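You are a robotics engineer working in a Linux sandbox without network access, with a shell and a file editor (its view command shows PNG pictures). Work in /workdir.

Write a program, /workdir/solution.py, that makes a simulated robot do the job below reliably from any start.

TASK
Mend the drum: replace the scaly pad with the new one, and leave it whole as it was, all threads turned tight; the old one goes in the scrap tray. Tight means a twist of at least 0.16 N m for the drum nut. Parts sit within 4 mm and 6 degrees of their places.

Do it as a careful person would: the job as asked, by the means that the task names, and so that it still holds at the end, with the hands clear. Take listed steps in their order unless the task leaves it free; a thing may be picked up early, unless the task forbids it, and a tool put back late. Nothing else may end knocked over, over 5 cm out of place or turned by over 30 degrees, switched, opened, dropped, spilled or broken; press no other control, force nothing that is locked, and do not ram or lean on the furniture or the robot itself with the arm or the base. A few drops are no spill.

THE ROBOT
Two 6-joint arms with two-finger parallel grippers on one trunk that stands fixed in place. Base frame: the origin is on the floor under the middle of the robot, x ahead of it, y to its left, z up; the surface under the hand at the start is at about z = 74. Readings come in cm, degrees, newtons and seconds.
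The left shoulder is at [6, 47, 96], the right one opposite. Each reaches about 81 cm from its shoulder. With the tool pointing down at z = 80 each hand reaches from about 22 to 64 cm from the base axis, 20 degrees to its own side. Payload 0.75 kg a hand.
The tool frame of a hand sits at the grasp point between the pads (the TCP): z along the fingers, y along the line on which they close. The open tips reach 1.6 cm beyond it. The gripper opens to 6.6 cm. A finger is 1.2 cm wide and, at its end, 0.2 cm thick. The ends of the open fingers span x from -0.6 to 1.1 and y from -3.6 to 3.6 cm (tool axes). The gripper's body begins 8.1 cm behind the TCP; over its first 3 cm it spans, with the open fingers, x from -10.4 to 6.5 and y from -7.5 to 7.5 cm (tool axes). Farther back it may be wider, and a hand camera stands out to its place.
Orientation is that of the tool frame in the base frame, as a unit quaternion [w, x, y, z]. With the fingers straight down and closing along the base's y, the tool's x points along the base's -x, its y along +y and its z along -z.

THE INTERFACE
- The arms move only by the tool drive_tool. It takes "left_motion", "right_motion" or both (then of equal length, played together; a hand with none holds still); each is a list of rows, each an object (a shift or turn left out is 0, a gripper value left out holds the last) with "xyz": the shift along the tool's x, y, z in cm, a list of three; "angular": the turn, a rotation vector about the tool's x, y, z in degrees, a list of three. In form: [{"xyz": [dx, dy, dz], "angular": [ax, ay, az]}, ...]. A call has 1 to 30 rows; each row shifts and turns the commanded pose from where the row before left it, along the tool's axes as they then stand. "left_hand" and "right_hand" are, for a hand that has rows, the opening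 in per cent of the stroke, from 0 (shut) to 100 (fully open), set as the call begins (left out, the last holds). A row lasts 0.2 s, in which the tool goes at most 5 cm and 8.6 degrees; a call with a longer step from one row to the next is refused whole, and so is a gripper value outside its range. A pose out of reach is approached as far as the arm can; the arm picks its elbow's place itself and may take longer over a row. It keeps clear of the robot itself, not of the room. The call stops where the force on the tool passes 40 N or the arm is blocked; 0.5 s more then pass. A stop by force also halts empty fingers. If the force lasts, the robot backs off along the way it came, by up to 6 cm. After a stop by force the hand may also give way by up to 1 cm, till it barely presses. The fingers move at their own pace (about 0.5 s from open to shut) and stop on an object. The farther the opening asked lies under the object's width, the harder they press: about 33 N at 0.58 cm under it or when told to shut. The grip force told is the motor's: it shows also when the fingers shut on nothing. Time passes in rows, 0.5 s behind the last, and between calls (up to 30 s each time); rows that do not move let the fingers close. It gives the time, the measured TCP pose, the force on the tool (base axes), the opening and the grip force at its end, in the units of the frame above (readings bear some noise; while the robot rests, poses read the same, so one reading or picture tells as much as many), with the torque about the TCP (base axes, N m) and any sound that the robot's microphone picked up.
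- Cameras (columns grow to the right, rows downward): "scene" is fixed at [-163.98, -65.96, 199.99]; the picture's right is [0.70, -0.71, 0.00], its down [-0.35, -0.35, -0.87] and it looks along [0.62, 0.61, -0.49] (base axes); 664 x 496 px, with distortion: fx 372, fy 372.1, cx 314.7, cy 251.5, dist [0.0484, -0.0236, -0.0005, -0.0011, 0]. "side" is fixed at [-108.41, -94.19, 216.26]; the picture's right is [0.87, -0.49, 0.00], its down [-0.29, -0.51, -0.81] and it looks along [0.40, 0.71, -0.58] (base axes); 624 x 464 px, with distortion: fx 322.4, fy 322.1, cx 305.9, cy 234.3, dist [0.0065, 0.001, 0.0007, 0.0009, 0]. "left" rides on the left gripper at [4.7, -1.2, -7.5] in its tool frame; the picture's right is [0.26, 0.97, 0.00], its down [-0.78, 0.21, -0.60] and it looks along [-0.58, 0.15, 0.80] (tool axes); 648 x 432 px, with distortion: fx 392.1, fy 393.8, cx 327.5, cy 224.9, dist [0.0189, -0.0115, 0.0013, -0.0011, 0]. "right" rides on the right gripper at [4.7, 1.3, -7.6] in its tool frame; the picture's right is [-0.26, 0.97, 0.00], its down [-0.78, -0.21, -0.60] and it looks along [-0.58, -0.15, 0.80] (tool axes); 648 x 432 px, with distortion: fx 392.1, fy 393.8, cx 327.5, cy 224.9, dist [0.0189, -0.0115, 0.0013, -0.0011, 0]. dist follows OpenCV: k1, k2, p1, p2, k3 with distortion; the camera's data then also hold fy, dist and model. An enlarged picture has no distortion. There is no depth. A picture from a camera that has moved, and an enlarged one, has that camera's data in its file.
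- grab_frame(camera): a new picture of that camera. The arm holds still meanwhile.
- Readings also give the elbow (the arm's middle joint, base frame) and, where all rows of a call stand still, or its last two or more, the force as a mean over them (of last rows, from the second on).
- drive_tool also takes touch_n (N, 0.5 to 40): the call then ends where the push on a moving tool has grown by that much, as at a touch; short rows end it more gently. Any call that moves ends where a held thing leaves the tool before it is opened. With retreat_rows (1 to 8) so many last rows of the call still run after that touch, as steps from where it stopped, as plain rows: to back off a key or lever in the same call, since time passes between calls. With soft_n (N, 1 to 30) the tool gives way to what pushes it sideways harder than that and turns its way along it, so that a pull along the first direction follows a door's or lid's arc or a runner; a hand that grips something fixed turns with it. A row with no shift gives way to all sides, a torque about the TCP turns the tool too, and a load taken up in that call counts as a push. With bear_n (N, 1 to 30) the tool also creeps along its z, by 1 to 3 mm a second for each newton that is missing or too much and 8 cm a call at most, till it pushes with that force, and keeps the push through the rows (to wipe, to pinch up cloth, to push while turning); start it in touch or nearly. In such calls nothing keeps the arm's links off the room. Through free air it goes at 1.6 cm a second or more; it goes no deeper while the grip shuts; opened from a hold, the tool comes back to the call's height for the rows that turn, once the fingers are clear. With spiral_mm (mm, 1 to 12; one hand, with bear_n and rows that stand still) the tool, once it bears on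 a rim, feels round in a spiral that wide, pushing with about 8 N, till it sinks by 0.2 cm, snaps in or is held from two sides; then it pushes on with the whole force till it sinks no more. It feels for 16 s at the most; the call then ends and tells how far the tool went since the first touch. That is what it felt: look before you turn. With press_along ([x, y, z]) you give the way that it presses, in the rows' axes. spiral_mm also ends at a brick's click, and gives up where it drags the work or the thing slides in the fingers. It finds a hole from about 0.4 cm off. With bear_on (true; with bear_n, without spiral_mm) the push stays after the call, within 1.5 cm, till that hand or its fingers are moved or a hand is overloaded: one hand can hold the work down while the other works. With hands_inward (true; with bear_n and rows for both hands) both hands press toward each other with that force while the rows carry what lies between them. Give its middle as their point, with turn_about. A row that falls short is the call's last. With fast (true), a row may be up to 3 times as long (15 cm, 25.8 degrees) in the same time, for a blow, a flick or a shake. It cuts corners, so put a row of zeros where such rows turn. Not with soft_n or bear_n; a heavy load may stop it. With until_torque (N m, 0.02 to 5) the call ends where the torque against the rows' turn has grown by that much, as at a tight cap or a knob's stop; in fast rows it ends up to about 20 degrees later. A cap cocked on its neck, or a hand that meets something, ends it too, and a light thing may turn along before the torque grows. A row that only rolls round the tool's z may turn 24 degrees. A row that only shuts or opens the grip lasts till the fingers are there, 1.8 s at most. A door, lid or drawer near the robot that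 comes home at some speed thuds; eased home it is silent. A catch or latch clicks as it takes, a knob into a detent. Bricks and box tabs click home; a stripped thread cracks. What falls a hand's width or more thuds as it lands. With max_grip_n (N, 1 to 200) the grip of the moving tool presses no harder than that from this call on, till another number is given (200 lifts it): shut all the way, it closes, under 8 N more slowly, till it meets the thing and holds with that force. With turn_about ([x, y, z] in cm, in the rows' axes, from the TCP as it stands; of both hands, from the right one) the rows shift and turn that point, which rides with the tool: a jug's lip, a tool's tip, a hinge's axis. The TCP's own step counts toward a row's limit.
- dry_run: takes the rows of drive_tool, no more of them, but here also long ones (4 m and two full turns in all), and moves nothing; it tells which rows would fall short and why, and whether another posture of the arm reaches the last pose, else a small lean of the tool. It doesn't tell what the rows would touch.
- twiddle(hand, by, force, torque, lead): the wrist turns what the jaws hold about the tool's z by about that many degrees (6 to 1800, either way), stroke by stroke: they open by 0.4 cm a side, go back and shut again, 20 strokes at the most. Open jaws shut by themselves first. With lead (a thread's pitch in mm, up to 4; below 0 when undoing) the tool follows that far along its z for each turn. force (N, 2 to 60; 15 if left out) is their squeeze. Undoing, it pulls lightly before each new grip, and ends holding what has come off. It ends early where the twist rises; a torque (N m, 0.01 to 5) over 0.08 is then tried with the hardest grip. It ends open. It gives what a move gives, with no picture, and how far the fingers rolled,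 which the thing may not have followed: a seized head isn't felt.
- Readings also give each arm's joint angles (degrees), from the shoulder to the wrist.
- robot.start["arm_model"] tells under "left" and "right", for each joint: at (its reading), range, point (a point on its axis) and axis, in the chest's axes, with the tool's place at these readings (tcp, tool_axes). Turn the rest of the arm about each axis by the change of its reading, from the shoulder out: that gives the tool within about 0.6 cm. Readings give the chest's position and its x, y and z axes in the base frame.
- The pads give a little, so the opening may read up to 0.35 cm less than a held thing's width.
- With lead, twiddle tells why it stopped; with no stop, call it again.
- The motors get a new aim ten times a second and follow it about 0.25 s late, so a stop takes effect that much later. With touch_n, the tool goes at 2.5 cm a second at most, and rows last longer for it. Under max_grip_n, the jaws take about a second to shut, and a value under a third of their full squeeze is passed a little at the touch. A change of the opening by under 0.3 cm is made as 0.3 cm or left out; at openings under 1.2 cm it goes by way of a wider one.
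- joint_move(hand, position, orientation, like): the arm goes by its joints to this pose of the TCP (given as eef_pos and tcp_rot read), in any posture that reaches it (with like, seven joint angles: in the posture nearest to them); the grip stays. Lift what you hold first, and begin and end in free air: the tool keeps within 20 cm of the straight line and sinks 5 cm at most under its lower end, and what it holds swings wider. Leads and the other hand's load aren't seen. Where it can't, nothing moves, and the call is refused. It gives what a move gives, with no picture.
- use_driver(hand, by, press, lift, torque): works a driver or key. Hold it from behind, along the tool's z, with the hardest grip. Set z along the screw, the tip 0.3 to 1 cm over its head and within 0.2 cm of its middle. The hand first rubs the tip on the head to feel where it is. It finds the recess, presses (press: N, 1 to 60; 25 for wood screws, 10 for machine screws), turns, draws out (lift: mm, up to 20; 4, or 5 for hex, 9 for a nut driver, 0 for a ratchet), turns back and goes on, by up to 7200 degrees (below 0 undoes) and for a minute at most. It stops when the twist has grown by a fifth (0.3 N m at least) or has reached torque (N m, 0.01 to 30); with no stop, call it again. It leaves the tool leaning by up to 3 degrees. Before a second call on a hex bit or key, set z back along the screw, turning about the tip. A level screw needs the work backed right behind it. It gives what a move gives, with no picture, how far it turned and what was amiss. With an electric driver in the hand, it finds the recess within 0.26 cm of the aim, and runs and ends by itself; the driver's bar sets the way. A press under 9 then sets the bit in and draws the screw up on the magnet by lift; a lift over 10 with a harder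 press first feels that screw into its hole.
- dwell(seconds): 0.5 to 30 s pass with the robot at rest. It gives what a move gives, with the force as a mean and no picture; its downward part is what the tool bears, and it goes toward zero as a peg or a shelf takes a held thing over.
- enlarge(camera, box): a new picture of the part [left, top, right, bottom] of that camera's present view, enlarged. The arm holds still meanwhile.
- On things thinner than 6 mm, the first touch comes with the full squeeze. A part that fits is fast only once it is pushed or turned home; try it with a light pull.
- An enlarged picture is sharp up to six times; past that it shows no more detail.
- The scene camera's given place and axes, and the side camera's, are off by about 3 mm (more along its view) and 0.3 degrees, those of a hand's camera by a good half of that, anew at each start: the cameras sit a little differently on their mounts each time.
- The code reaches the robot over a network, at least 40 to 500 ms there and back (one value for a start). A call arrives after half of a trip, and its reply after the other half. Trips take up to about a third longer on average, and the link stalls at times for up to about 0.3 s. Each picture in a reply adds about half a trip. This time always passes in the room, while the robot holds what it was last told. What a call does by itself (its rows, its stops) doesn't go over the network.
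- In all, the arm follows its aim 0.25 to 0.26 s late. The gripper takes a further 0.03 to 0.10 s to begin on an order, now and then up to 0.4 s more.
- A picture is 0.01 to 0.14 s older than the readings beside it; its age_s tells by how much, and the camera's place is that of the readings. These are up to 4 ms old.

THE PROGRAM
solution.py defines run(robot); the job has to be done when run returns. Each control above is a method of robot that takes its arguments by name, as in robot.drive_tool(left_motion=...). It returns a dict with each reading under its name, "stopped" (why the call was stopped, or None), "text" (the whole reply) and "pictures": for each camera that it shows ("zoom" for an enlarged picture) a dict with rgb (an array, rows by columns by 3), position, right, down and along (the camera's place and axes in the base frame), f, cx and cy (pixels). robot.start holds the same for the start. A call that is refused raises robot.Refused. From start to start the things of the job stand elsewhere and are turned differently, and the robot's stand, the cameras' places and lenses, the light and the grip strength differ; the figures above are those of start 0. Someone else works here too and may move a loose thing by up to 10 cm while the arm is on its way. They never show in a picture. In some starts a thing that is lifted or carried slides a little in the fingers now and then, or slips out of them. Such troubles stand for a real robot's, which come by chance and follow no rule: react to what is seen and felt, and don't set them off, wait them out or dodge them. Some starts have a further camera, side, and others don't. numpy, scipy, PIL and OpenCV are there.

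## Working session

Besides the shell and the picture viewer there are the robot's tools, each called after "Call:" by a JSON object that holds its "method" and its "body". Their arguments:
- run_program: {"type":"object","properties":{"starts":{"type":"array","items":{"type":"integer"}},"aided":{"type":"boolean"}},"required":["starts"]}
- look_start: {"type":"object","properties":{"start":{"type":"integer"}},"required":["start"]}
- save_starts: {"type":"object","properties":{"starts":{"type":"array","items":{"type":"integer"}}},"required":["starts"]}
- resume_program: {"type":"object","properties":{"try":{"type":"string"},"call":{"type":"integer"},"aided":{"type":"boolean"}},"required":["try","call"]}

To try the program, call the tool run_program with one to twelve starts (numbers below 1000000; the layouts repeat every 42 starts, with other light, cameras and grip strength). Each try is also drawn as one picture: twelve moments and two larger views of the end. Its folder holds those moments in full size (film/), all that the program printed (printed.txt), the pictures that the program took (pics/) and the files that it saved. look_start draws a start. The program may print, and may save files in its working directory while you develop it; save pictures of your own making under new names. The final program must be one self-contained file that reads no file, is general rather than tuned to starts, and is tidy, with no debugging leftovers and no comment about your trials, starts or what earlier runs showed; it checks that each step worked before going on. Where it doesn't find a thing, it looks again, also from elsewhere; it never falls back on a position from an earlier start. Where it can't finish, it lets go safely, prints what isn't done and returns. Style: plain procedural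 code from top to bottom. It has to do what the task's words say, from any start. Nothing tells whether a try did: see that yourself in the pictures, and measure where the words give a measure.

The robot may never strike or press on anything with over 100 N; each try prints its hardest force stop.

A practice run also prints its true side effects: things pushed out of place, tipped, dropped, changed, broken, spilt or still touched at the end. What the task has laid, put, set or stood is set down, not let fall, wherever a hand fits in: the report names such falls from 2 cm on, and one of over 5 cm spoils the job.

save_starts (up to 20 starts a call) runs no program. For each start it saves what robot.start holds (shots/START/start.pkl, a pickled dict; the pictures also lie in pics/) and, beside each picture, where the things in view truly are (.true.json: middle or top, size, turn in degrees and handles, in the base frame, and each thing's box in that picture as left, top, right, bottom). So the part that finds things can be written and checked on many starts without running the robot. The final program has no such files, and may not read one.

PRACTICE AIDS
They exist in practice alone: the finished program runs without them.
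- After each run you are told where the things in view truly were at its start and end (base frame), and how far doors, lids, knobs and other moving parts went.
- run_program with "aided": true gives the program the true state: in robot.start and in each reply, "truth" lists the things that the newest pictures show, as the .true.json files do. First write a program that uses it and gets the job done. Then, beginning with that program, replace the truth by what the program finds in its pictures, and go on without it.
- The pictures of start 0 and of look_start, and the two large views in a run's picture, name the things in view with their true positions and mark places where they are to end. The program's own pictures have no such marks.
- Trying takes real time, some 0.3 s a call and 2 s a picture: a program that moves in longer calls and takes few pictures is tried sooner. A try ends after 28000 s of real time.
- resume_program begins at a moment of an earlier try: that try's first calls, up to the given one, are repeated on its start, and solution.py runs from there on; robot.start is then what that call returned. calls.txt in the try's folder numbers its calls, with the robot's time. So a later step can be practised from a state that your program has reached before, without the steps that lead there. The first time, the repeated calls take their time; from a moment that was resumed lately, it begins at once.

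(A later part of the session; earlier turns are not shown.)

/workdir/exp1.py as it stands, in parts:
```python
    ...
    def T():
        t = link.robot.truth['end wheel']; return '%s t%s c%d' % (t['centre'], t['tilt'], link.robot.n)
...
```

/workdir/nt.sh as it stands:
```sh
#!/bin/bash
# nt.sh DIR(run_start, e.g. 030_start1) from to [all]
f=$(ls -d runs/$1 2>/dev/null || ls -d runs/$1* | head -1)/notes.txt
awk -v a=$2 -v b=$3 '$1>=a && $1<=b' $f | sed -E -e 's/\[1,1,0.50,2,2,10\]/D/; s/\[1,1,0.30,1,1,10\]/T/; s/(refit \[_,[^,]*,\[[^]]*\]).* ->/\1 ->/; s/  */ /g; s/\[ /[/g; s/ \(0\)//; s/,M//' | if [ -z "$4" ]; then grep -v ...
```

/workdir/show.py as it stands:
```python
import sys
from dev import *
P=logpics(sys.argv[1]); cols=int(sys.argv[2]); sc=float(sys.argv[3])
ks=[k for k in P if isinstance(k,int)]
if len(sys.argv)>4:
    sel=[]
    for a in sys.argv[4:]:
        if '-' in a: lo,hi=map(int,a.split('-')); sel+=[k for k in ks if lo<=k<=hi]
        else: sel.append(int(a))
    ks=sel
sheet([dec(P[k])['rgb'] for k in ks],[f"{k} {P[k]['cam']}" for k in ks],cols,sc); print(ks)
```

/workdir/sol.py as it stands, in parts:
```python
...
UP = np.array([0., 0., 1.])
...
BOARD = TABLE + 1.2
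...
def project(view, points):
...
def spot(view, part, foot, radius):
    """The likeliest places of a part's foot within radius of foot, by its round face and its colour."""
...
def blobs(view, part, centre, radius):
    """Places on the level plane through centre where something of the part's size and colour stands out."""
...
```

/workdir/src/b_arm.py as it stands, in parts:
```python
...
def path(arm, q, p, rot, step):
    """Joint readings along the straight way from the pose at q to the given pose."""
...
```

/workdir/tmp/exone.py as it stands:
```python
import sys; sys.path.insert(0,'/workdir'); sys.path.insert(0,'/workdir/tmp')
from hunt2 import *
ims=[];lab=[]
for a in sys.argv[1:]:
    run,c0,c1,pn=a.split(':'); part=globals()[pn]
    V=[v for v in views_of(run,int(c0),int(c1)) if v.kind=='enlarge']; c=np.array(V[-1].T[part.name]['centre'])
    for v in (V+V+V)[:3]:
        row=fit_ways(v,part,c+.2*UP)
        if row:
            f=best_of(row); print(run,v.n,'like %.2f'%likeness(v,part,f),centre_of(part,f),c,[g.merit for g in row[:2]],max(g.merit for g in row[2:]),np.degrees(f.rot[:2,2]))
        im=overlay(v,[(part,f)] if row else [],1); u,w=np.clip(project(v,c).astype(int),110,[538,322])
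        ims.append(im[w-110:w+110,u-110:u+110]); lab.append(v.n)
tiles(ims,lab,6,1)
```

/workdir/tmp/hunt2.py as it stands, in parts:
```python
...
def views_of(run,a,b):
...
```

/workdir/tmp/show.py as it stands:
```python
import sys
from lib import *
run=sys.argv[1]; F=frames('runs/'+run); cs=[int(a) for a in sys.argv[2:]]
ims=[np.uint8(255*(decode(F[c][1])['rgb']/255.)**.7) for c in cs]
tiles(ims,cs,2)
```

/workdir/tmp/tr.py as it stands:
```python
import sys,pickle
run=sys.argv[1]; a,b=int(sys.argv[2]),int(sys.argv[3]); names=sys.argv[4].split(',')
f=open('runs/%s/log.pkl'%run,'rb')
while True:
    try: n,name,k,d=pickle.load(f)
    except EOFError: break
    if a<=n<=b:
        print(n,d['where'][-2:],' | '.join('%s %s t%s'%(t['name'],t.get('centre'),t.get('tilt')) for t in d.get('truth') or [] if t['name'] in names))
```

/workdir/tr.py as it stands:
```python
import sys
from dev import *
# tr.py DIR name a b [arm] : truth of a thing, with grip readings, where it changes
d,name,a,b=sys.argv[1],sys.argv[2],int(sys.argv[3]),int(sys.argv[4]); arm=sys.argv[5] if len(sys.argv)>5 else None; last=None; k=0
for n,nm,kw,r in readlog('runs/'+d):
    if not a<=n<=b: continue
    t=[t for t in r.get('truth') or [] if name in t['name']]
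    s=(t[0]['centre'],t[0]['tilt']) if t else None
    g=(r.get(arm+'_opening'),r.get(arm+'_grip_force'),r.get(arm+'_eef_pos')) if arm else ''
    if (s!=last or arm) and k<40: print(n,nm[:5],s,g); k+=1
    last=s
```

```bash
cd /workdir && u(){ awk '{k=$0; sub(/^[0-9]+ \[[^]]*\]/,"",k); if (k!=p && k!=" ") print; p=k}'; }; python3 tmp/tr.py 064_start120 3080 3400 "drum nut" | u | tail -40; grep -n "heard\|INJECT" runs/064_start120/notes.txt | cut -c1-110; ls runs/064_start120 | head -20
```

```text
3168 ['free_hand', 'grip'] drum nut [24.6, -19.1, 75.9] t0
3198 ['rescue', 'grip'] drum nut [24.6, -19.0, 75.9] t0
3199 ['rescue', 'travel'] drum nut [25.5, -19.7, 75.9] t0
3232 ['rescue', 'grip'] drum nut [25.5, -19.6, 75.9] t0
3233 ['rescue', 'travel'] drum nut [25.5, -19.9, 82.9] t1
3234 ['rescue', 'travel'] drum nut [25.5, -19.7, 85.7] t0
3235 ['rescue', 'travel'] drum nut [25.5, -19.5, 86.0] t1
3236 ['rescue', 'travel'] drum nut [25.4, -19.6, 100.4] t0
3237 ['rescue', 'travel'] drum nut [33.8, -59.6, 100.2] t2
3238 ['rescue', 'travel'] drum nut [34.2, -59.9, 84.0] t0
3239 ['rescue', 'travel'] drum nut [34.1, -60.1, 83.5] t0
3240 ['rescue', 'travel'] drum nut [34.3, -60.1, 76.6] t0
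3241 ['rescue', 'dive'] drum nut [34.2, -59.9, 76.3] t0
3242 ['rescue', 'dive'] drum nut [34.0, -59.9, 76.1] t1
3243 ['rescue', 'dive'] drum nut [33.9, -59.8, 75.9] t1
3244 ['rescue', 'dive'] drum nut [33.9, -59.8, 75.8] t1
3245 ['rescue', 'dive'] drum nut [33.7, -59.7, 75.6] t2
3246 ['rescue', 'dive'] drum nut [33.5, -59.6, 75.5] t2
3247 ['rescue', 'dive'] drum nut [33.5, -59.6, 75.3] t2
3248 ['rescue', 'dive'] drum nut [33.3, -59.5, 75.0] t3
3250 ['rescue', 'dive'] drum nut [33.1, -59.4, 74.8] t4
3251 ['rescue', 'dive'] drum nut [33.1, -59.4, 74.7] t3
3255 ['rescue', 'ease'] drum nut [33.2, -59.4, 74.7] t3
3256 ['rescue', 'ease'] drum nut [33.2, -59.5, 74.7] t3
3257 ['rescue', 'grip'] drum nut [33.2, -59.5, 74.7] t0
3280 ['pinch', 'grip'] drum nut [33.2, -59.6, 74.7] t0
3281 ['pick_up', 'travel'] drum nut [33.1, -59.5, 78.8] t1
3282 ['park', 'pick_up'] drum nut [33.1, -59.5, 78.9] t1
3283 ['set_down', 'travel'] drum nut [33.8, -59.6, 78.9] t1
3285 ['set_down', 'travel'] drum nut [34.1, -59.8, 76.2] t1
3286 ['set_down', 'dive'] drum nut [34.0, -59.8, 76.0] t1
3287 ['set_down', 'dive'] drum nut [33.8, -59.7, 75.8] t2
3288 ['set_down', 'dive'] drum nut [33.8, -59.7, 75.7] t2
3289 ['set_down', 'dive'] drum nut [33.5, -59.6, 75.5] t2
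3290 ['set_down', 'dive'] drum nut [33.5, -59.6, 75.3] t2
3291 ['set_down', 'dive'] drum nut [33.4, -59.5, 75.1] t3
3292 ['set_down', 'dive'] drum nut [33.1, -59.4, 75.0] t4
3293 ['set_down', 'dive'] drum nut [33.2, -59.4, 74.9] t3
3294 ['set_down', 'dive'] drum nut [33.1, -59.4, 74.7] t4
3296 ['set_down', 'dive'] drum nut [33.1, -59.4, 74.7] t0
71:  59   71.6   !! ['heard: pop']
285: 256  359.1 !! ['heard: thud']
286: 257  359.1 !! ['heard: thud, thud']
287: 257  364.9 INJECT drum nut
361: 335  455.2 !! ['heard: thud']
362: 336  461.0 INJECT drum nut
432: 406  538.3 !! ['heard: thud']
433: 407  544.1 INJECT drum nut
592: 583  760.5 !! ['heard: thud']
593: 584  766.3 INJECT thrust collar
2083:3113 3375.9 !! ['heard: thud']
2084:3114 3381.7 INJECT drum nut
calls.txt
film
film.png
log.pkl
notes.txt
pics
printed.txt
solution.py
```

```bash
cd /workdir && grep -rl "was dropped" runs --include=*.txt --include=*.json | head; cat runs/064_start118/printed.txt | tail -3; u(){ awk '{k=$0; sub(/^[0-9]+ \[[^]]*\]/,"",k); if (k!=p && k!=" ") print; p=k}'; }; python3 tmp/tr.py 064_start118 255 470 "drum nut" | u | grep -v "'dive'"; echo; python3 tmp/tr.py 064_start120 245 580 "drum nut" | u | grep -v "'dive'"
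```

```text
867 nut [41.9, -25.4, 76.3] t0 ok 49 
934 bush [43.4, -27.0, 76.5] t0 ok 176 
calls 1110 clock 1651.9 cpu 65
255 ['pick_up', 'travel'] drum nut [52.1, -59.4, 74.7] t0
262 ['pinch', 'grip'] drum nut [52.1, -59.3, 74.7] t1
263 ['pick_up', 'travel'] drum nut [51.9, -59.6, 78.6] t2
265 ['travel'] drum nut [51.9, -59.7, 100.7] t2
266 ['travel'] drum nut [35.6, -1.4, 99.1] t3
267 ['travel'] drum nut [52.0, -58.4, 99.3] t3
268 [] drum nut [52.0, -58.4, 74.8] t0
269 [] drum nut [52.0, -58.4, 74.7] t0
298 ['pinch', 'grip'] drum nut [52.1, -58.5, 74.7] t0
299 ['pick_up', 'travel'] drum nut [51.8, -58.3, 78.5] t2
300 ['park', 'pick_up'] drum nut [51.7, -58.4, 78.5] t2
301 ['set_down', 'travel'] drum nut [52.2, -59.4, 79.1] t2
302 ['park', 'set_down'] drum nut [52.3, -59.4, 79.1] t2
303 ['set_down', 'travel'] drum nut [52.3, -59.1, 76.2] t2
312 ['let_go', 'ease'] drum nut [51.7, -58.7, 74.7] t3
314 ['let_go', 'grip'] drum nut [51.7, -58.7, 74.7] t0
328 ['pick_up', 'travel'] drum nut [51.6, -58.8, 78.4] t1
330 ['travel'] drum nut [51.4, -58.9, 100.7] t1
331 ['travel'] drum nut [36.1, -1.0, 99.0] t2
332 ['travel'] drum nut [44.5, -30.8, 99.6] t1
333 [] drum nut [35.2, -27.4, 77.1] t102
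334 [] drum nut [35.5, -27.6, 77.0] t90
364 ['rescue', 'grip'] drum nut [35.6, -27.5, 77.0] t90
365 ['rescue', 'travel'] drum nut [35.9, -27.6, 84.0] t90
366 ['rescue', 'travel'] drum nut [35.6, -27.6, 86.2] t90
367 ['rescue', 'travel'] drum nut [36.2, -28.2, 86.1] t91
368 ['rescue', 'travel'] drum nut [36.0, -28.3, 100.9] t90
369 ['rescue', 'travel'] drum nut [51.2, -59.3, 100.1] t91
370 ['rescue', 'travel'] drum nut [51.5, -59.3, 83.9] t91
371 ['rescue', 'travel'] drum nut [51.4, -59.8, 83.5] t90
372 ['rescue', 'travel'] drum nut [51.6, -59.5, 77.0] t90
384 ['rescue', 'grip'] drum nut [50.8, -59.2, 75.4] t90
415 ['rescue', 'travel'] drum nut [51.7, -56.5, 81.3] t90
416 ['rescue', 'travel'] drum nut [51.6, -56.7, 86.0] t90
417 ['rescue', 'travel'] drum nut [50.7, -59.7, 85.9] t66
418 ['rescue', 'travel'] drum nut [43.4, -62.0, 83.9] t66
419 ['rescue', 'travel'] drum nut [44.0, -61.1, 83.7] t21
420 ['rescue', 'travel'] drum nut [43.8, -62.0, 77.0] t21
434 ['rescue', 'ease'] drum nut [43.1, -61.4, 74.9] t19
435 ['rescue', 'ease'] drum nut [43.2, -61.4, 74.9] t19
436 ['rescue', 'ease'] drum nut [43.2, -61.5, 74.9] t20
437 ['rescue', 'grip'] drum nut [43.1, -62.0, 74.7] t0
459 ['pinch', 'grip'] drum nut [43.1, -62.1, 74.7] t0
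460 ['pick_up', 'travel'] drum nut [43.3, -61.9, 78.8] t0
461 ['park', 'pick_up'] drum nut [43.4, -61.9, 78.8] t0
462 ['set_down', 'travel'] drum nut [43.3, -61.9, 78.8] t1
464 ['set_down', 'travel'] drum nut [43.4, -61.9, 76.0] t1

245 ['pick_up'] drum nut [33.7, -60.0, 74.7] t0
250 ['pinch', 'grip'] drum nut [33.8, -59.9, 74.7] t0
251 ['pick_up', 'travel'] drum nut [33.9, -60.0, 78.8] t1
253 ['travel'] drum nut [33.7, -60.1, 100.6] t1
254 ['travel'] drum nut [36.0, -1.4, 99.1] t3
255 ['travel'] drum nut [34.9, -39.4, 99.9] t2
256 [] drum nut [35.9, -60.7, 75.8] t66
257 [] drum nut [36.0, -62.8, 74.7] t0
303 ['pinch', 'grip'] drum nut [35.9, -62.9, 74.7] t0
304 ['pick_up', 'travel'] drum nut [35.9, -62.8, 78.8] t1
306 ['set_down', 'travel'] drum nut [34.6, -60.4, 79.0] t2
307 ['park', 'set_down'] drum nut [34.5, -60.4, 79.0] t2
308 ['set_down', 'travel'] drum nut [34.5, -60.3, 76.0] t2
321 ['let_go', 'grip'] drum nut [33.7, -59.9, 74.7] t0
329 ['pinch', 'grip'] drum nut [33.8, -59.9, 74.7] t0
330 ['pick_up', 'travel'] drum nut [33.6, -59.8, 78.9] t1
332 ['travel'] drum nut [33.6, -59.7, 100.6] t1
333 ['travel'] drum nut [36.8, -1.5, 98.7] t4
334 ['travel'] drum nut [34.7, -47.5, 99.4] t2
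335 [] drum nut [34.7, -47.5, 74.9] t0
336 [] drum nut [34.7, -47.5, 74.7] t0
366 ['pinch', 'grip'] drum nut [34.5, -47.5, 74.7] t0
367 ['pick_up', 'travel'] drum nut [34.7, -47.5, 78.8] t0
368 ['park', 'pick_up'] drum nut [34.7, -47.4, 78.8] t0
369 ['set_down', 'travel'] drum nut [34.5, -47.4, 100.7] t0
370 ['set_down', 'travel'] drum nut [34.6, -60.2, 100.5] t1
371 ['set_down', 'travel'] drum nut [34.9, -60.5, 79.3] t0
372 ['park', 'set_down'] drum nut [34.9, -60.5, 79.2] t0
373 ['set_down', 'travel'] drum nut [34.7, -60.4, 76.1] t0
384 ['let_go', 'ease'] drum nut [33.8, -59.8, 74.7] t0
400 ['pinch', 'grip'] drum nut [33.8, -59.9, 74.7] t0
401 ['pick_up', 'travel'] drum nut [34.0, -60.0, 78.9] t0
403 ['travel'] drum nut [33.8, -59.9, 100.7] t0
404 ['travel'] drum nut [35.9, -1.5, 98.3] t3
405 ['travel'] drum nut [35.8, -9.3, 98.6] t3
406 [] drum nut [35.7, -9.5, 75.9] t0
442 ['rescue', 'grip'] drum nut [35.8, -9.4, 75.9] t0
443 ['rescue', 'travel'] drum nut [35.6, -10.8, 75.9] t0
480 ['rescue', 'grip'] drum nut [35.7, -10.7, 75.9] t1
481 ['rescue', 'travel'] drum nut [35.9, -13.8, 82.4] t0
482 ['rescue', 'travel'] drum nut [35.8, -14.0, 98.4] t0
483 ['rescue', 'travel'] drum nut [35.5, -11.0, 98.4] t25
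484 ['rescue', 'travel'] drum nut [35.6, -10.9, 100.8] t25
485 ['rescue', 'travel'] drum nut [33.8, -59.6, 100.2] t26
486 ['rescue', 'travel'] drum nut [34.0, -59.9, 84.1] t25
487 ['rescue', 'travel'] drum nut [34.4, -59.7, 83.8] t1
488 ['rescue', 'travel'] drum nut [34.3, -59.9, 76.5] t1
505 ['rescue', 'grip'] drum nut [33.4, -59.5, 74.7] t0
533 ['pinch', 'grip'] drum nut [33.5, -59.5, 74.7] t0
534 ['pick_up', 'travel'] drum nut [33.5, -59.6, 78.7] t1
536 ['set_down', 'travel'] drum nut [33.9, -59.7, 78.7] t1
537 ['park', 'set_down'] drum nut [33.9, -59.8, 78.8] t1
538 ['set_down', 'travel'] drum nut [33.8, -59.8, 76.4] t1
551 ['let_go', 'ease'] drum nut [32.8, -59.2, 74.7] t0
```

```bash
cd /workdir && for s in 113 117 119 120 123; do for n in $(grep "x rescue Trouble('the drum nut slipped" runs/064_start$s/notes.txt | awk '{print $1}'); do echo "== $s $n"; ./nt.sh 064_start$s $((n-14)) $n all | grep -v "choose_places\| x " | tail -9; done; done
```

```text
== 113 442
 435 623.8 travel [left,[42.92 18.01 99.57],1.50] -> True (1) miss [-0. 0.03 -0.02] [0.1 0.2 0.3]
 436 626.7 travel [left,[42.92 18.01 83.59],1.50] -> True (1) miss [0.03 -0.09 -0.04] [-0.3 -0.2 -0.5]
 437 628.0 travel [left,[41.65 16.6 79.51],1.50] -> True (1) miss [-0.08 -0.03 0.21] [0.2 0.1 0.1]
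 438 628.0 refit [_,drum nut,[40.78 15.6 75.2 ] -> <[40.49 15.34 75.04] t[-1.9 -0.1] seen 1.00 sup 0.97> drum nut [40.6, 15.4, 75.9] t0
 438 628.0 refit [_,drum nut,[40.49 15.34 75.04] -> <[40.49 15.37 75.06] t[-1.5 -1.6] seen 1.00 sup 0.81> drum nut [40.6, 15.4, 75.9] t0
 440 631.1 settle [left,[40.66 15.56 77.1 ],0.08,0.12,8,2.20] -> None (2) miss [0.05 0.04 0.11] [0.2 0. -0.2]
 441 632.6 grip [left,0] -> 2.70 (1) 31.20
 442 632.6 !! ['stopped in row 6 (left hand): the held thing left the tool; the commanded pose is now the measured one']
 442 634.3 > free_hand [left]
== 119 342
 330 474.7 travel [left,[28.94 63.57 87.21],1.50] -> True (1) miss [0.1 0.03 0.09] [0.1 -0.6 -0. ]
 331 476.0 travel [left,[28.94 63.57 83.52],1.50] -> True (1) miss [-0.06 -0.04 -0.28] [0.1 0.2 -0. ]
 332 477.2 travel [left,[29.76 64.16 79.13],1.50] -> True (1) miss [0.04 0.13 0.18] [-0. 0.3 -0.4]
 333 477.2 refit [_,drum nut,[30.81 64.91 75.49] -> <[30.97 64.91 75.31] t[-46.5 -33.4] seen 1.00 sup 0.95> drum nut [30.8, 64.6, 75.4] t90
 333 477.2 refit [_,drum nut,[30.97 64.91 75.31] -> <[30.97 64.92 75.3 ] t[-46.5 -33.4] seen 1.00 sup 0.80> drum nut [30.8, 64.6, 75.4] t90
 340 486.5 settle [left,[30.38 64.49 76.5 ],0.08,0.12,8,2.20] -> None (7) miss [-0.08 0.02 -0.01] [-0.5 -0.5 0.7]
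 341 487.9 grip [left,0] -> 2.70 (1) 33.20
 342 487.9 !! ['stopped in row 5 (left hand): the held thing left the tool; the commanded pose is now the measured one']
 342 489.8 > free_hand [left]
== 120 443
 436 578.4 travel [right,[35.38 -12.55 99.58],1.50] -> True (1) miss [-0.03 -0.12 0.23] [0.1 -0.5 -0.3]
 437 581.4 travel [right,[35.38 -12.55 83.59],1.50] -> True (1) miss [-0.03 0.19 -0.04] [0.5 0.2 0.1]
 438 582.6 travel [right,[35.66 -10.67 79.51],1.50] -> True (1) miss [-0.07 0.05 -0.06] [-0.2 0.2 0.3]
 439 582.6 refit [_,drum nut,[35.83 -9.38 75.2 ] -> <[35.84 -9.19 75.04] t[1.2 2.8] seen 1.00 sup 0.97> drum nut [35.7, -9.5, 75.9] t0
 439 582.6 refit [_,drum nut,[35.84 -9.19 75.04] -> <[35.84 -9.23 75.09] t[0.4 2.1] seen 1.00 sup 0.79> drum nut [35.7, -9.5, 75.9] t0
 441 585.6 settle [right,[35.81 -9.48 77.13],0.08,0.12,8,2.20] -> None (2) miss [-0.02 -0.05 0.03] [-0.6 -0.2 0.1]
 442 587.0 grip [right,0] -> 2.81 (1) 32.90
 443 587.0 !! ['stopped in row 5 (right hand): the held thing left the tool; the commanded pose is now the measured one']
 443 589.1 > free_hand [right]
== 120 3167
3155 3439.2 travel [right,[25.99 -19.67 99.59],1.50] -> True (1) miss [0.11 0.08 0.05] [-0.1 0. 0.1]
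3156 3442.1 travel [right,[25.99 -19.67 83.67],1.50] -> True (1) miss [0.09 0.11 0.2 ] [-0. -0. 0.1]
3157 3443.5 travel [right,[24.45 -19.62 79.44],1.50] -> True (1) miss [0.01 0. 0.03] [0.2 -0.2 -0.3]
3158 3443.5 refit [_,drum nut,[22.94 -19.62 75.2 ] -> <[22.94 -19.74 74.59] t[0.7 2.7] seen 1.00 sup 1.00> drum nut [22.8, -19.7, 75.9] t0
3158 3443.5 refit [_,drum nut,[22.94 -19.74 74.59] -> <[22.93 -19.73 74.65] t[0.8 2.4] seen 1.00 sup 1.00> drum nut [22.8, -19.7, 75.9] t0
3161 3447.4 settle [right,[23.59 -19.71 76.54],0.08,0.12,8,2.20] -> None (3) miss [0.09 0. 0.27] [0. -0. -0.]
3165 3451.4 ease [right] -> None (4) [23.7 -19.63 76.83] load 0.3
3166 3452.8 grip [right,0] -> 2.85 (1) 33.00
3167 3454.4 > free_hand [right]
== 120 3199
3191 3489.0 travel [right,[27.82 -20.05 99.67],1.50] -> True (1) miss [0.03 -0.11 -0. ] [0.6 0.1 -0.3]
3192 3491.8 travel [right,[27.82 -20.05 83.59],1.50] -> True (1) miss [0.02 0.05 0.14] [-0.1 0.2 0.3]
3193 3493.2 travel [right,[26.02 -19.43 79.51],1.50] -> True (1) miss [-0.04 0.02 -0.02] [0. -0.5 -0. ]
3194 3493.2 refit [_,drum nut,[24.76 -19.05 75.2 ] -> <[24.55 -19.02 75.05] t[-0.6 3.1] seen 1.00 sup 0.70> drum nut [24.6, -19.1, 75.9] t0
3194 3493.2 refit [_,drum nut,[24.55 -19.02 75.05] -> None drum nut [24.6, -19.1, 75.9] t0
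3197 3497.3 settle [right,[24.81 -19.07 77.09],0.08,0.12,8,2.20] -> None (3) miss [0.03 0.04 0.06] [-0.1 -0.3 -0.2]
3198 3498.7 grip [right,0] -> 2.74 (1) 33.30
3199 3498.7 !! ['stopped in row 6 (right hand): the held thing left the tool; the commanded pose is now the measured one']
3199 3500.4 > free_hand [right]
== 123 1030
1022 1344.8 refit [_,drum nut,[35.7 32.83 74.84] -> <[35.71 32.96 74.9 ] t[-0.6 -0.7] seen 1.00 sup 0.73> drum nut [35.7, 33.3, 75.9] t0
1024 1348.0 settle [left,[35.95 33.48 76.83],0.08,0.12,8,2.20] -> None (2) miss [0.02 0.05 0.09] [0.4 0.1 0.1]
1025 1349.5 grip [left,0] -> 2.82 (1) 33.40
1026 1351.3 travel [left,[38.02 38. 82.49],1.50] -> True (1) miss [0.16 0.03 -0. ] [-0.2 -0.4 0.1]
1027 1354.4 travel [left,[38.02 38. 99.51],1.50] -> True (1) miss [-0.04 0.02 0.14] [0.3 -0.1 0.2]
1028 1358.0 travel [left,[36.07 33.4 99.51],1.50] -> True (1) miss [0.01 0.1 -0.25] [0.2 0.5 -0.1]
1029 1358.9 travel [left,[36.08 33.5 102. ],3.00] -> True (1) miss [-0.06 -0.06 0.07] [0. -0.5 0.2]
1030 1358.9 !! ['heard: thud', 'stopped in row 9 (left hand): the held thing left the tool; the commanded pose is now the measured one']
1030 1361.8 > free_hand [left]
```

```bash
cd /workdir && u(){ awk '{k=$0; sub(/^[0-9]+ \[[^]]*\]/,"",k); if (k!=p && k!=" ") print; p=k}'; }; python3 tmp/tr.py 064_start120 100 3300 "axle bush" | u | head -12;  ./nt.sh 064_start120 584 930 | grep -v "choose_places" | cut -c1-150 | head -70
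```

```text
100 ['unscrew', 'travel'] axle bush [34.0, -52.6, 74.9] t0
256 [] axle bush [28.0, -66.4, 74.9] t23
257 [] axle bush [29.4, -23.2, 0.9] t0
 584 766.3 INJECT thrust collar
 585 767.0 free_hand -> None (1) 
 600 779.8 examine -> None (9) 
 609 788.3 examine -> None (9) 
 618 796.9 examine -> None (9) 
 629 806.5 examine -> None (9) 
 638 815.7 examine -> None (9) 
 647 824.0 examine -> None (9) 
 658 835.8 examine -> None (9) 
 667 844.3 examine -> None (9) 
 682 862.2 examine -> None (15) 
 693 872.8 examine -> None (9) 
 702 881.3 examine -> None (9) 
 713 892.1 examine -> None (9) 
 722 900.4 examine -> None (9) 
 733 911.9 examine -> None (9) 
 742 920.1 examine -> None (9) 
 753 930.3 examine -> None (9) 
 764 940.7 examine -> None (9) 
 773 949.2 examine -> None (9) 
 790 971.5 examine -> None (15) 
 805 990.2 examine -> None (15) 
 816 1002.0 examine -> None (9) 
 825 1010.6 examine -> None (9) 
 834 1018.6 examine -> None (9) 
 845 1030.6 examine -> None (9) 
 864 1056.5 examine -> None (15) 
 873 1065.2 examine -> None (9) 
 882 1073.8 examine -> None (9) 
 886 1082.6 x hunt Astray('the thrust collar was not found')
 886 1082.6 x pick_up Astray('the thrust collar was not found')
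 886 1082.6 park -> None (301) 
 888 1085.3 locate [_,axle bush,[34.26 -52.62 73.97],3] -> None axle bush [29.4, -23.2, 0.9] t0
 900 1095.7 examine -> None (9) 
 909 1103.3 examine -> None (9) 
 920 1114.0 examine -> None (9) 
 929 1122.4 examine -> None (9) 
```

```bash
cd /workdir && ./nt.sh 064_start122 1127 1290 | grep -v "choose_places" | cut -c1-150 | head -50; cat tmp/hunt2.py
```

```text
1127 1346.2 INJECT axle bush
1128 1346.9 free_hand -> None (1) 
1143 1360.8 examine -> <[39.42 -14.8 76.42] t[-35.4 -45. ] seen 1.00 sup 0.87> (9) 
1143 1360.8 hunt -> <[39.42 -14.8 76.42] t[-35.4 -45. ] seen 1.00 sup 0.87> (11) 
1153 1377.2 refit [_,axle bush,[39.42 -14.8 76.42] -> <[39.61 -14.79 76.22] t[-36.1 -44.5] seen 1.00 sup 0.83> axle bush [38.4, -15.5, 76.1] t90
1153 1377.2 refit [_,axle bush,[39.61 -14.79 76.22] -> <[39.58 -14.84 76.28] t[-35.2 -45.2] seen 1.00 sup 0.94> axle bush [38.4, -15.5, 76.1] t90
1156 1381.5 grip [right,0] -> 2.16 (1) 33.50
1156 1381.5 x rescue Trouble('the fingers did not close on the axle bush as they should')
1156 1381.5 x pick_up Trouble('the fingers did not close on the axle bush as they should')
1156 1381.5 x park Trouble('the fingers did not close on the axle bush as they should')
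1158 1386.0 free_hand -> None (2) 
1173 1401.5 examine -> None (9) 
1182 1409.3 examine -> None (9) 
1191 1416.7 examine -> None (9) 
1202 1425.8 examine -> None (9) 
1211 1432.7 examine -> None (9) 
1220 1440.0 examine -> <[39.55 -14.79 76.33] t[-36.1 -44.3] seen 1.00 sup 0.88> (9) 
1220 1440.0 hunt -> <[39.55 -14.79 76.33] t[-36.1 -44.3] seen 1.00 sup 0.88> (58) 
1230 1456.9 refit [_,axle bush,[39.55 -14.79 76.33] -> <[39.7 -14.73 76.17] t[-36.1 -44.3] seen 1.00 sup 0.83> axle bush [38.5, -15.5, 76.0] t89
1230 1456.9 refit [_,axle bush,[39.7 -14.73 76.17] -> <[39.67 -14.8 76.24] t[-33.8 -46.1] seen 1.00 sup 0.82> axle bush [38.5, -15.5, 76.0] t89
1233 1460.9 grip [right,0] -> 2.27 (1) 32.70
1233 1460.9 x rescue Trouble('the fingers did not close on the axle bush as they should')
1233 1460.9 x pick_up Trouble('the fingers did not close on the axle bush as they should')
1233 1460.9 x park Trouble('the fingers did not close on the axle bush as they should')
1235 1465.5 free_hand -> None (2) 
1250 1481.1 examine -> None (9) 
1259 1488.9 examine -> None (9) 
1268 1496.3 examine -> None (9) 
1279 1505.8 examine -> None (9) 
1288 1512.9 examine -> None (9) 
import sys; sys.path.insert(0,'/workdir')
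from lib import *
def views_of(run,a,b):
    L=readlog('runs/'+run); A=boot(L[0][3]); last=None; out=[]; T={}
    for n,nm,k,r in L:
        if 'left_eef_pos' in r: last=r
        for t in r.get('truth') or []: T[t['name']]=t
        if a<=n<=b and nm in('grab_frame','enlarge'):
            arm=A[k['camera']]; d=r['arms'][arm.name]; arm.offset=d['offset']; arm.eye=d['eye']; arm.drum=d['drum']; link.now=last
            v=view_of(arm,decode(r['pictures']['zoom' if nm=='enlarge' else k['camera']])); v.n=n; v.kind=nm; v.where=r['where']; v.T=dict(T); v.vis=[t['name'] for t in r.get('truth') or []]; v.arm=arm
            out.append(v)
    return out
if __name__=='__main__':
    run,a,b=sys.argv[1],int(sys.argv[2]),int(sys.argv[3]); part=globals()[sys.argv[4]]
    V=views_of(run,a,b); c=np.array(V[-1].T[part.name]['centre']); print(c); ims=[];lab=[]
    for v in V:
        if 'hunt' not in v.where: continue
        uv=project(v,c); inside=0<=uv[0]<v.image.shape[1] and 0<=uv[1]<v.image.shape[0] and not v.covered[int(uv[1]),int(uv[0])]
        if not inside: continue
        if 'examine' not in v.where:
            B=blobs(v,part,at_height(c,75),16); print(v.n,'wide',part.name in v.vis,np.round(np.linalg.norm((B-c)[:,:2],axis=1),1))
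        elif v.kind=='enlarge':
            B=blobs(v,part,at_height(c,75),2.5); print(v.n,'zoom',part.name in v.vis,uv,np.round(np.linalg.norm((B-c)[:,:2],axis=1),1))
            im=overlay(v,[]); cv2.circle(im,tuple(int(x) for x in uv),45,(255,0,255),1); ims.append(cv2.resize(im,(648,432))); lab.append(v.n)
    if ims: tiles(ims[:6],lab[:6],3,.6)
```

```bash
cd /workdir && python3 tmp/hunt2.py 064_start120 584 700 COLLAR; python3 tmp/exone.py 064_start120:668:682:COLLAR; cp tmp/m.png tmp/m2.png; python3 tmp/show.py 064_start120 591 620
```

```text
[ 36.5 -24.7  76.1]
591 wide True [11.8 15.1  9. ]
615 zoom True [ 9.74 84.82] [0.5]
620 wide True [11.8 11.4  9.7]
644 zoom True [ 67.63 417.98] [1.1]
649 wide True [15.7 15.2 13.3]
684 wide True [ 7.1 14.9 12.6]
687 zoom True [117.91  46.9 ] [0.7]
690 zoom True [ 58.31 190.07] [0.4]
```

View /workdir/tmp/m.png

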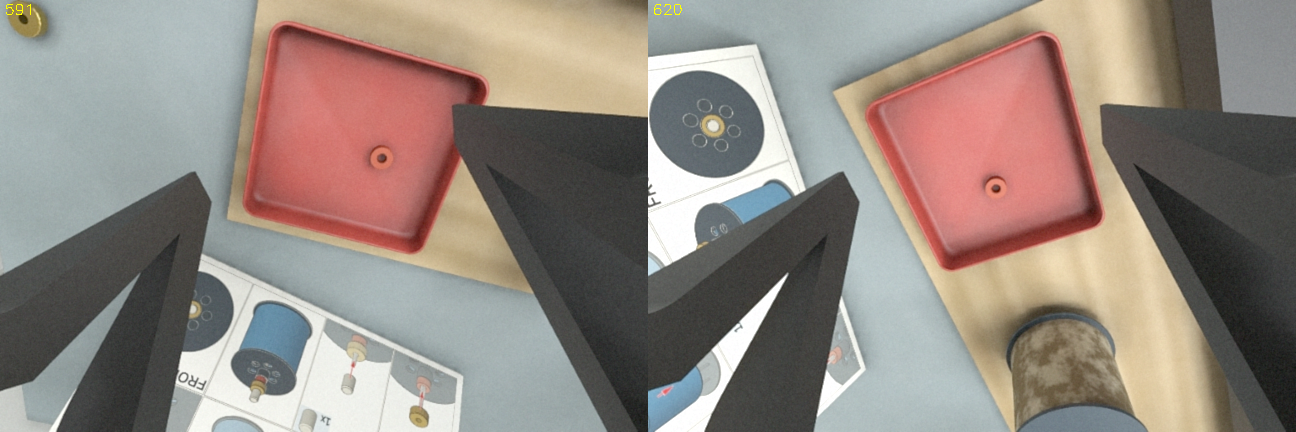

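```bash
cd /workdir && cat > tmp/hunt3.py <<'EOF'
import sys; sys.path.insert(0,'/workdir'); sys.path.insert(0,'/workdir/tmp')
from hunt2 import *
for a in sys.argv[1:]:
    run,c0,c1,pn=a.split(':'); part=globals()[pn]
    V=views_of(run,int(c0),int(c1)); c=np.array(V[-1].T[part.name]['centre']); print(a,c)
    for v in V:
        if v.where[-1:]!=['hunt']: continue
        uv=project(v,c); inside=0<=uv[0]<v.image.shape[1] and 0<=uv[1]<v.image.shape[0] and not v.covered[int(uv[1]),int(uv[0])]
        if not inside: continue
        z=BOARD+.2 if c[2]<80 else c[2]
        ray=v.axes@[0,-.2,.98]; gaze=v.eye+ray*(z-v.eye[2])/ray[2]
        R=16 if c[2]<80 else 7.5
        B=blobs(v,part,gaze,R); S=spot(v,part,gaze-part.face[1]/2*UP,R)
        print(' ',v.n,part.name in v.vis,'off %.0f'%np.linalg.norm((gaze-c)[:2]),np.round(np.linalg.norm((B-c)[:,:2],axis=1),1),np.round(np.linalg.norm((S-c)[:,:2],axis=1),1))
EOF
python3 tmp/hunt3.py 064_start120:584:886:COLLAR 058_start6:344:600:COLLAR 058_start8:251:420:NUT 058_start2:529:700:NUT 064_start116:887:1007:NUT 064_start119:806:1040:BUSH 064_start122:1127:1400:BUSH 064_start122:482:600:COLLAR 064_start122:692:800:COLLAR
```

```text
064_start120:584:886:COLLAR [ 36.5 -24.7  76.1]
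  591 True off 5 [11.6 15.   8.9] [0.3]
  620 True off 5 [11.6 11.3  9.5] [0.4]
  649 True off 5 [15.4 15.1 12.8] [0.2]
  684 True off 13 [ 7.3 14.7 13. ] [0.2]
  704 True off 12 [10.8  8.5] [0.6]
  724 True off 6 [10.7  9.9] [0.3]
  755 True off 17 [8.5 9.8 7.1] [9.5 8.1 7.4]
  775 True off 23 [12.4 14. ] [13.1 12.7 12.4]
  836 True off 17 [10.   8.3  6.8] [7.6 9.5 9. ]
  849 True off 21 [11.   8.6 10.4] [11.   9.8 12.9]
058_start6:344:600:COLLAR [ 30.7 -32.4  76.1]
  352 True off 9 [20.9 14.4  4.8] [0.5]
  381 True off 9 [21.1 15.5 17.1] [0.4]
  410 True off 9 [ 5.8 15.8 19.9] [0.4]
  468 True off 6 [15.4  7.3 17.3] [0.5]
  479 True off 17 [19.8 13.3] [12.5 11.1 12.5]
  481 True off 9 [15.8 15.9 15.9] [0.4]
  512 True off 11 [6.7 4.4 4.2] [0.5]
058_start8:251:420:NUT [40.5 10.9 90.5]
  259 True off 11 [] []
  270 True off 7 [0.3] [0.2]
  281 True off 13 [] []
  283 True off 11 [] []
  294 True off 16 [] []
  296 True off 23 [] []
  298 True off 4 [0.5] [0.1]
  302 True off 15 [] []
  304 True off 7 [0.3] [0.1]
  319 True off 28 [] []
  323 True off 5 [0.3] [0.1]
058_start2:529:700:NUT [ 20.  -34.2  75.9]
  557 True off 13 [0.4] [0.8]
  574 True off 10 [0.9] [1.1]
064_start116:887:1007:NUT [ 28.9 -41.1  77. ]
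  894 True off 13 [1.2] [0.6]
  920 True off 13 [ 0.2 22.2 10.5] [0.8]
  949 True off 23 [] [30.9]
  951 True off 6 [0.5] [0.6 0.4]
  955 True off 9 [1.1] [0.4]
  1007 True off 10 [0.8] [1.2 0.4]
064_start119:806:1040:BUSH [40.8 39.3 76.1]
  813 True off 4 [5.6] [7.7 8.5 6.3]
  842 True off 8 [5.5 7.5] [10.  18.3  9.7]
  862 True off 7 [21.6  9.2  6. ] [18.  20.9  6.2]
  882 True off 7 [14.] [ 0.2  5.2 10.2]
  893 True off 9 [] [0.5]
  897 True off 18 [11.7  7.9  6.5] [33.1 33.4 19.1]
  926 True off 6 [5.9] [9.6 9.6 9.9]
  948 True off 19 [] [25.1 24.9  8.2]
  950 True off 13 [] [0.6]
  963 True off 19 [4.6] [ 9.6 10.   9.9]
  965 True off 26 [27.4 21.2 20.5] [31.2 32.6 34. ]
064_start122:1127:1400:BUSH [ 38.5 -15.4  76. ]
  1134 True off 4 [ 1.  12.   9.8] [0.8]
  1164 True off 14 [16.  1.] [11.6 10.7  0.6]
  1193 True off 1 [16.4 14.8  1. ] [ 0.6 12.6 13.1]
  1241 True off 14 [16.1  1. ] [11.7  0.6 10.8]
  1270 True off 1 [16.4 14.8 14.3] [ 0.6 12.5 13.2]
  1299 True off 1 [1.1 8.2 7.8] [ 0.8 16.5 16.5]
  1337 True off 14 [16.2  1. ] [ 0.7 11.8 10.8]
  1366 True off 1 [16.6 14.9 14.3] [ 0.6 12.5 13.1]
  1395 True off 1 [1.1 8.2 7.9] [ 0.7 16.5 16.4]
064_start122:482:600:COLLAR [ 36.4 -39.   76.1]
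  489 True off 5 [10.6 12.1 12.8] [0.9]
  518 True off 5 [10.5 12.2 13. ] [1.2]
  535 True off 5 [8.9 9.5 3.5] [0.5]
  565 True off 8 [3.1 1.  4. ] [1.]
064_start122:692:800:COLLAR [ 31.2 -14.   76.2]
  699 True off 17 [0.9] [0.7]
  701 True off 7 [17.6 21.9 19.8] [0.6]
  730 True off 7 [16.9 10.3 15.1] [0.5]
  750 True off 7 [18.8 10.3] [0.4]
  772 True off 6 [9.8 0.9] [0.6]
```

```bash
cd /workdir && for a in 058_start8:270:284 058_start2:557:573 064_start116:894:905 064_start116:951:966 064_start122:1164:1174; do IFS=: read r x y <<< "$a"; ./nt.sh $r $x $y all | grep "examine\|travel" | cut -c1-120| head -12; echo; done; python3 tmp/exone.py 058_start8:271:280:NUT 058_start2:558:567:NUT 064_start116:895:904:NUT 064_start122:1165:1173:BUSH
```

```text
 270 450.8 > examine [left,drum nut,[46.75 9.02 75.4 ]]
 271 453.9 travel [left,[35.69 14.92 105.16],3.00] -> True (1) miss [-0.17 0.05 0.03] [0.1 0.2 0.2]
 274 457.6 travel [left,[41.07 20.2 105.16],3.00] -> True (1) miss [0.06 -0.07 -0.03] [-0.1 -0.2 0.1]
 277 461.4 travel [left,[34.31 7.51 105.16],3.00] -> True (1) miss [-0.07 -0.2 0.1 ] [0.2 -0. -0.5]
 279 461.4 examine -> None (9) 
 280 465.8 travel [left,[37.45 26.15 105.84],3.00] -> True (1) miss [-0.29 0.29 0.03] [-0.7 -0.1 0.5]
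 282 469.0 travel [left,[42.57 21. 105.46],3.00] -> True (1) miss [0.21 -0.17 -0.12] [0.3 0.2 -0.5]
 283 469.0 > examine [left,drum nut,[41.88 6.38 75.4 ]]
 284 471.3 travel [left,[31.44 13.32 105.16],3.00] -> True (1) miss [-0.2 0.13 -0.15] [0.3 -0.4 0.1]

 557 867.8 > examine [right,drum nut,[19.59 -34.24 75.4 ]]
 558 870.7 travel [right,[8.57 -40.39 105.24],3.00] -> True (1) miss [0.45 -0.07 -0.01] [0.2 -0.4 0.2]
 561 874.0 travel [right,[7.03 -32.95 105.24],3.00] -> True (1) miss [-0.33 0.11 -0.19] [-1.2 0.1 0.1]
 564 878.1 travel [right,[14.09 -45.6 105.24],3.00] -> True (1) miss [-0.01 -0.06 -0.14] [0.9 1.1 -0.3]
 567 884.3 travel [right,[12.4 -25.72 104.38],3.00] -> True (1) miss [0.07 -0.07 -0.14] [-1.1 -0.5 0.1]
 570 890.5 travel [right,[22.35 -47.25 104.38],3.00] -> True (1) miss [-0.14 0.02 -0.32] [1.3 0.9 -0.3]
 572 890.5 examine -> None (15) 
 573 895.9 travel [right,[17.45 -41.26 105.95],3.00] -> True (1) miss [-0.05 0.02 -0.21] [-0.7 -0.1 0.4]

 894 1121.0 > examine [right,drum nut,[28.18 -42.09 75.4 ]]
 895 1122.9 travel [right,[15.72 -41.57 105.07],3.00] -> True (1) miss [-0. -0.26 0.05] [0.5 -1.1 -0.2]
 898 1125.5 travel [right,[18.27 -34.52 105.07],3.00] -> True (1) miss [-0.04 0.18 -0.2 ] [-0.7 1.2 0.5]
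 901 1129.2 travel [right,[17.68 -48.81 105.07],3.00] -> True (1) miss [-0.09 0.07 -0.08] [1.3 -0.6 0.1]
 903 1129.2 examine -> None (9) 
 904 1131.5 travel [right,[31.13 -35.07 105.75],3.00] -> True (1) miss [0.22 0.05 -0.35] [-0.9 0.4 -0.3]
 905 1131.5 > examine [right,drum nut,[47.59 -26.21 75.4 ]]

 952 1181.4 travel [right,[46.88 -23.62 105.37],3.00] -> True (1) miss [0.15 0.06 -0.34] [-0.4 0.6 -0.1]
 954 1185.7 travel [right,[15.43 -35.77 105.75],3.00] -> True (1) miss [-0.04 -0.27 0.22] [0.7 -1.1 0.1]
 955 1185.7 > examine [right,drum nut,[29.54 -42.06 75.4 ]]
 956 1187.8 travel [right,[17.09 -41.41 105.07],3.00] -> True (1) miss [-0.23 0.08 -0.09] [-0.3 0. -0.1]
 959 1190.2 travel [right,[19.88 -33.99 104.28],3.00] -> True (1) miss [0.17 0.07 -0.16] [-0.5 0.8 0.1]
 962 1193.7 travel [right,[19.44 -48.29 104.28],3.00] -> True (1) miss [-0.25 0.03 -0.12] [1. -0.8 0.1]
 965 1197.8 travel [right,[25.97 -29.61 104.28],3.00] -> True (1) miss [0.42 -0.12 -0.42] [-0.9 0.8 0.1]

1164 1395.0 > examine [right,axle bush,[37.6 -5.26 90.55]]
1165 1396.3 travel [right,[25.98 -15.36 118.74],3.00] -> True (1) miss [-0.08 -0.15 0.15] [0.3 -0. 0. ]
1168 1398.4 travel [right,[19.56 -7.75 117.02],3.00] -> True (1) miss [-0.09 0.21 -0.12] [-0.5 -0.5 0.2]
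1171 1401.5 travel [right,[33.87 -20.21 118.74],3.00] -> True (1) miss [0.35 -0.36 -0.25] [0.7 0.9 -0.5]
1173 1401.5 examine -> None (9) 
1173 1401.5 > examine [right,axle bush,[42.87 -7.3 90.55]]
1174 1403.7 travel [right,[30.29 -16.19 118.74],3.00] -> True (1) miss [-0.18 0.19 0.01] [-0.2 -0.3 0.4]

058_start8 273 like 0.35 [40.84 10.84 90.17] [40.5 10.9 90.5] [np.int64(-14), np.int64(-87)] -91 [-2.27  0.52]
058_start8 276 like 0.43 [40.76 10.8  90.36] [40.5 10.9 90.5] [np.int64(16), np.int64(-76)] -9 [-1.57  3.71]
058_start8 279 like 0.18 [40.68 10.7  90.93] [40.5 10.9 90.5] [np.int64(-75), np.int64(-165)] -96 [-12.85   7.01]
058_start2 566 like 0.38 [ 21.   -34.12  75.18] [ 20.  -34.2  75.9] [np.int64(27), np.int64(-31)] 27 [-1.89  3.29]
064_start116 897 like -0.26 [ 28.99 -41.61  75.79] [ 28.9 -41.1  77. ] [np.int64(-13), np.int64(-42)] -6 [-7.13 56.77]
064_start116 900 like -0.48 [ 26.98 -40.97  78.23] [ 28.9 -41.1  77. ] [np.int64(-16), np.int64(-47)] 0 [-42.98 -37.69]
064_start122 1170 like 0.43 [ 38.9  -15.46  76.  ] [ 38.5 -15.5  76. ] [np.int64(2), np.int64(0)] 9 [36.37 44.26]
```

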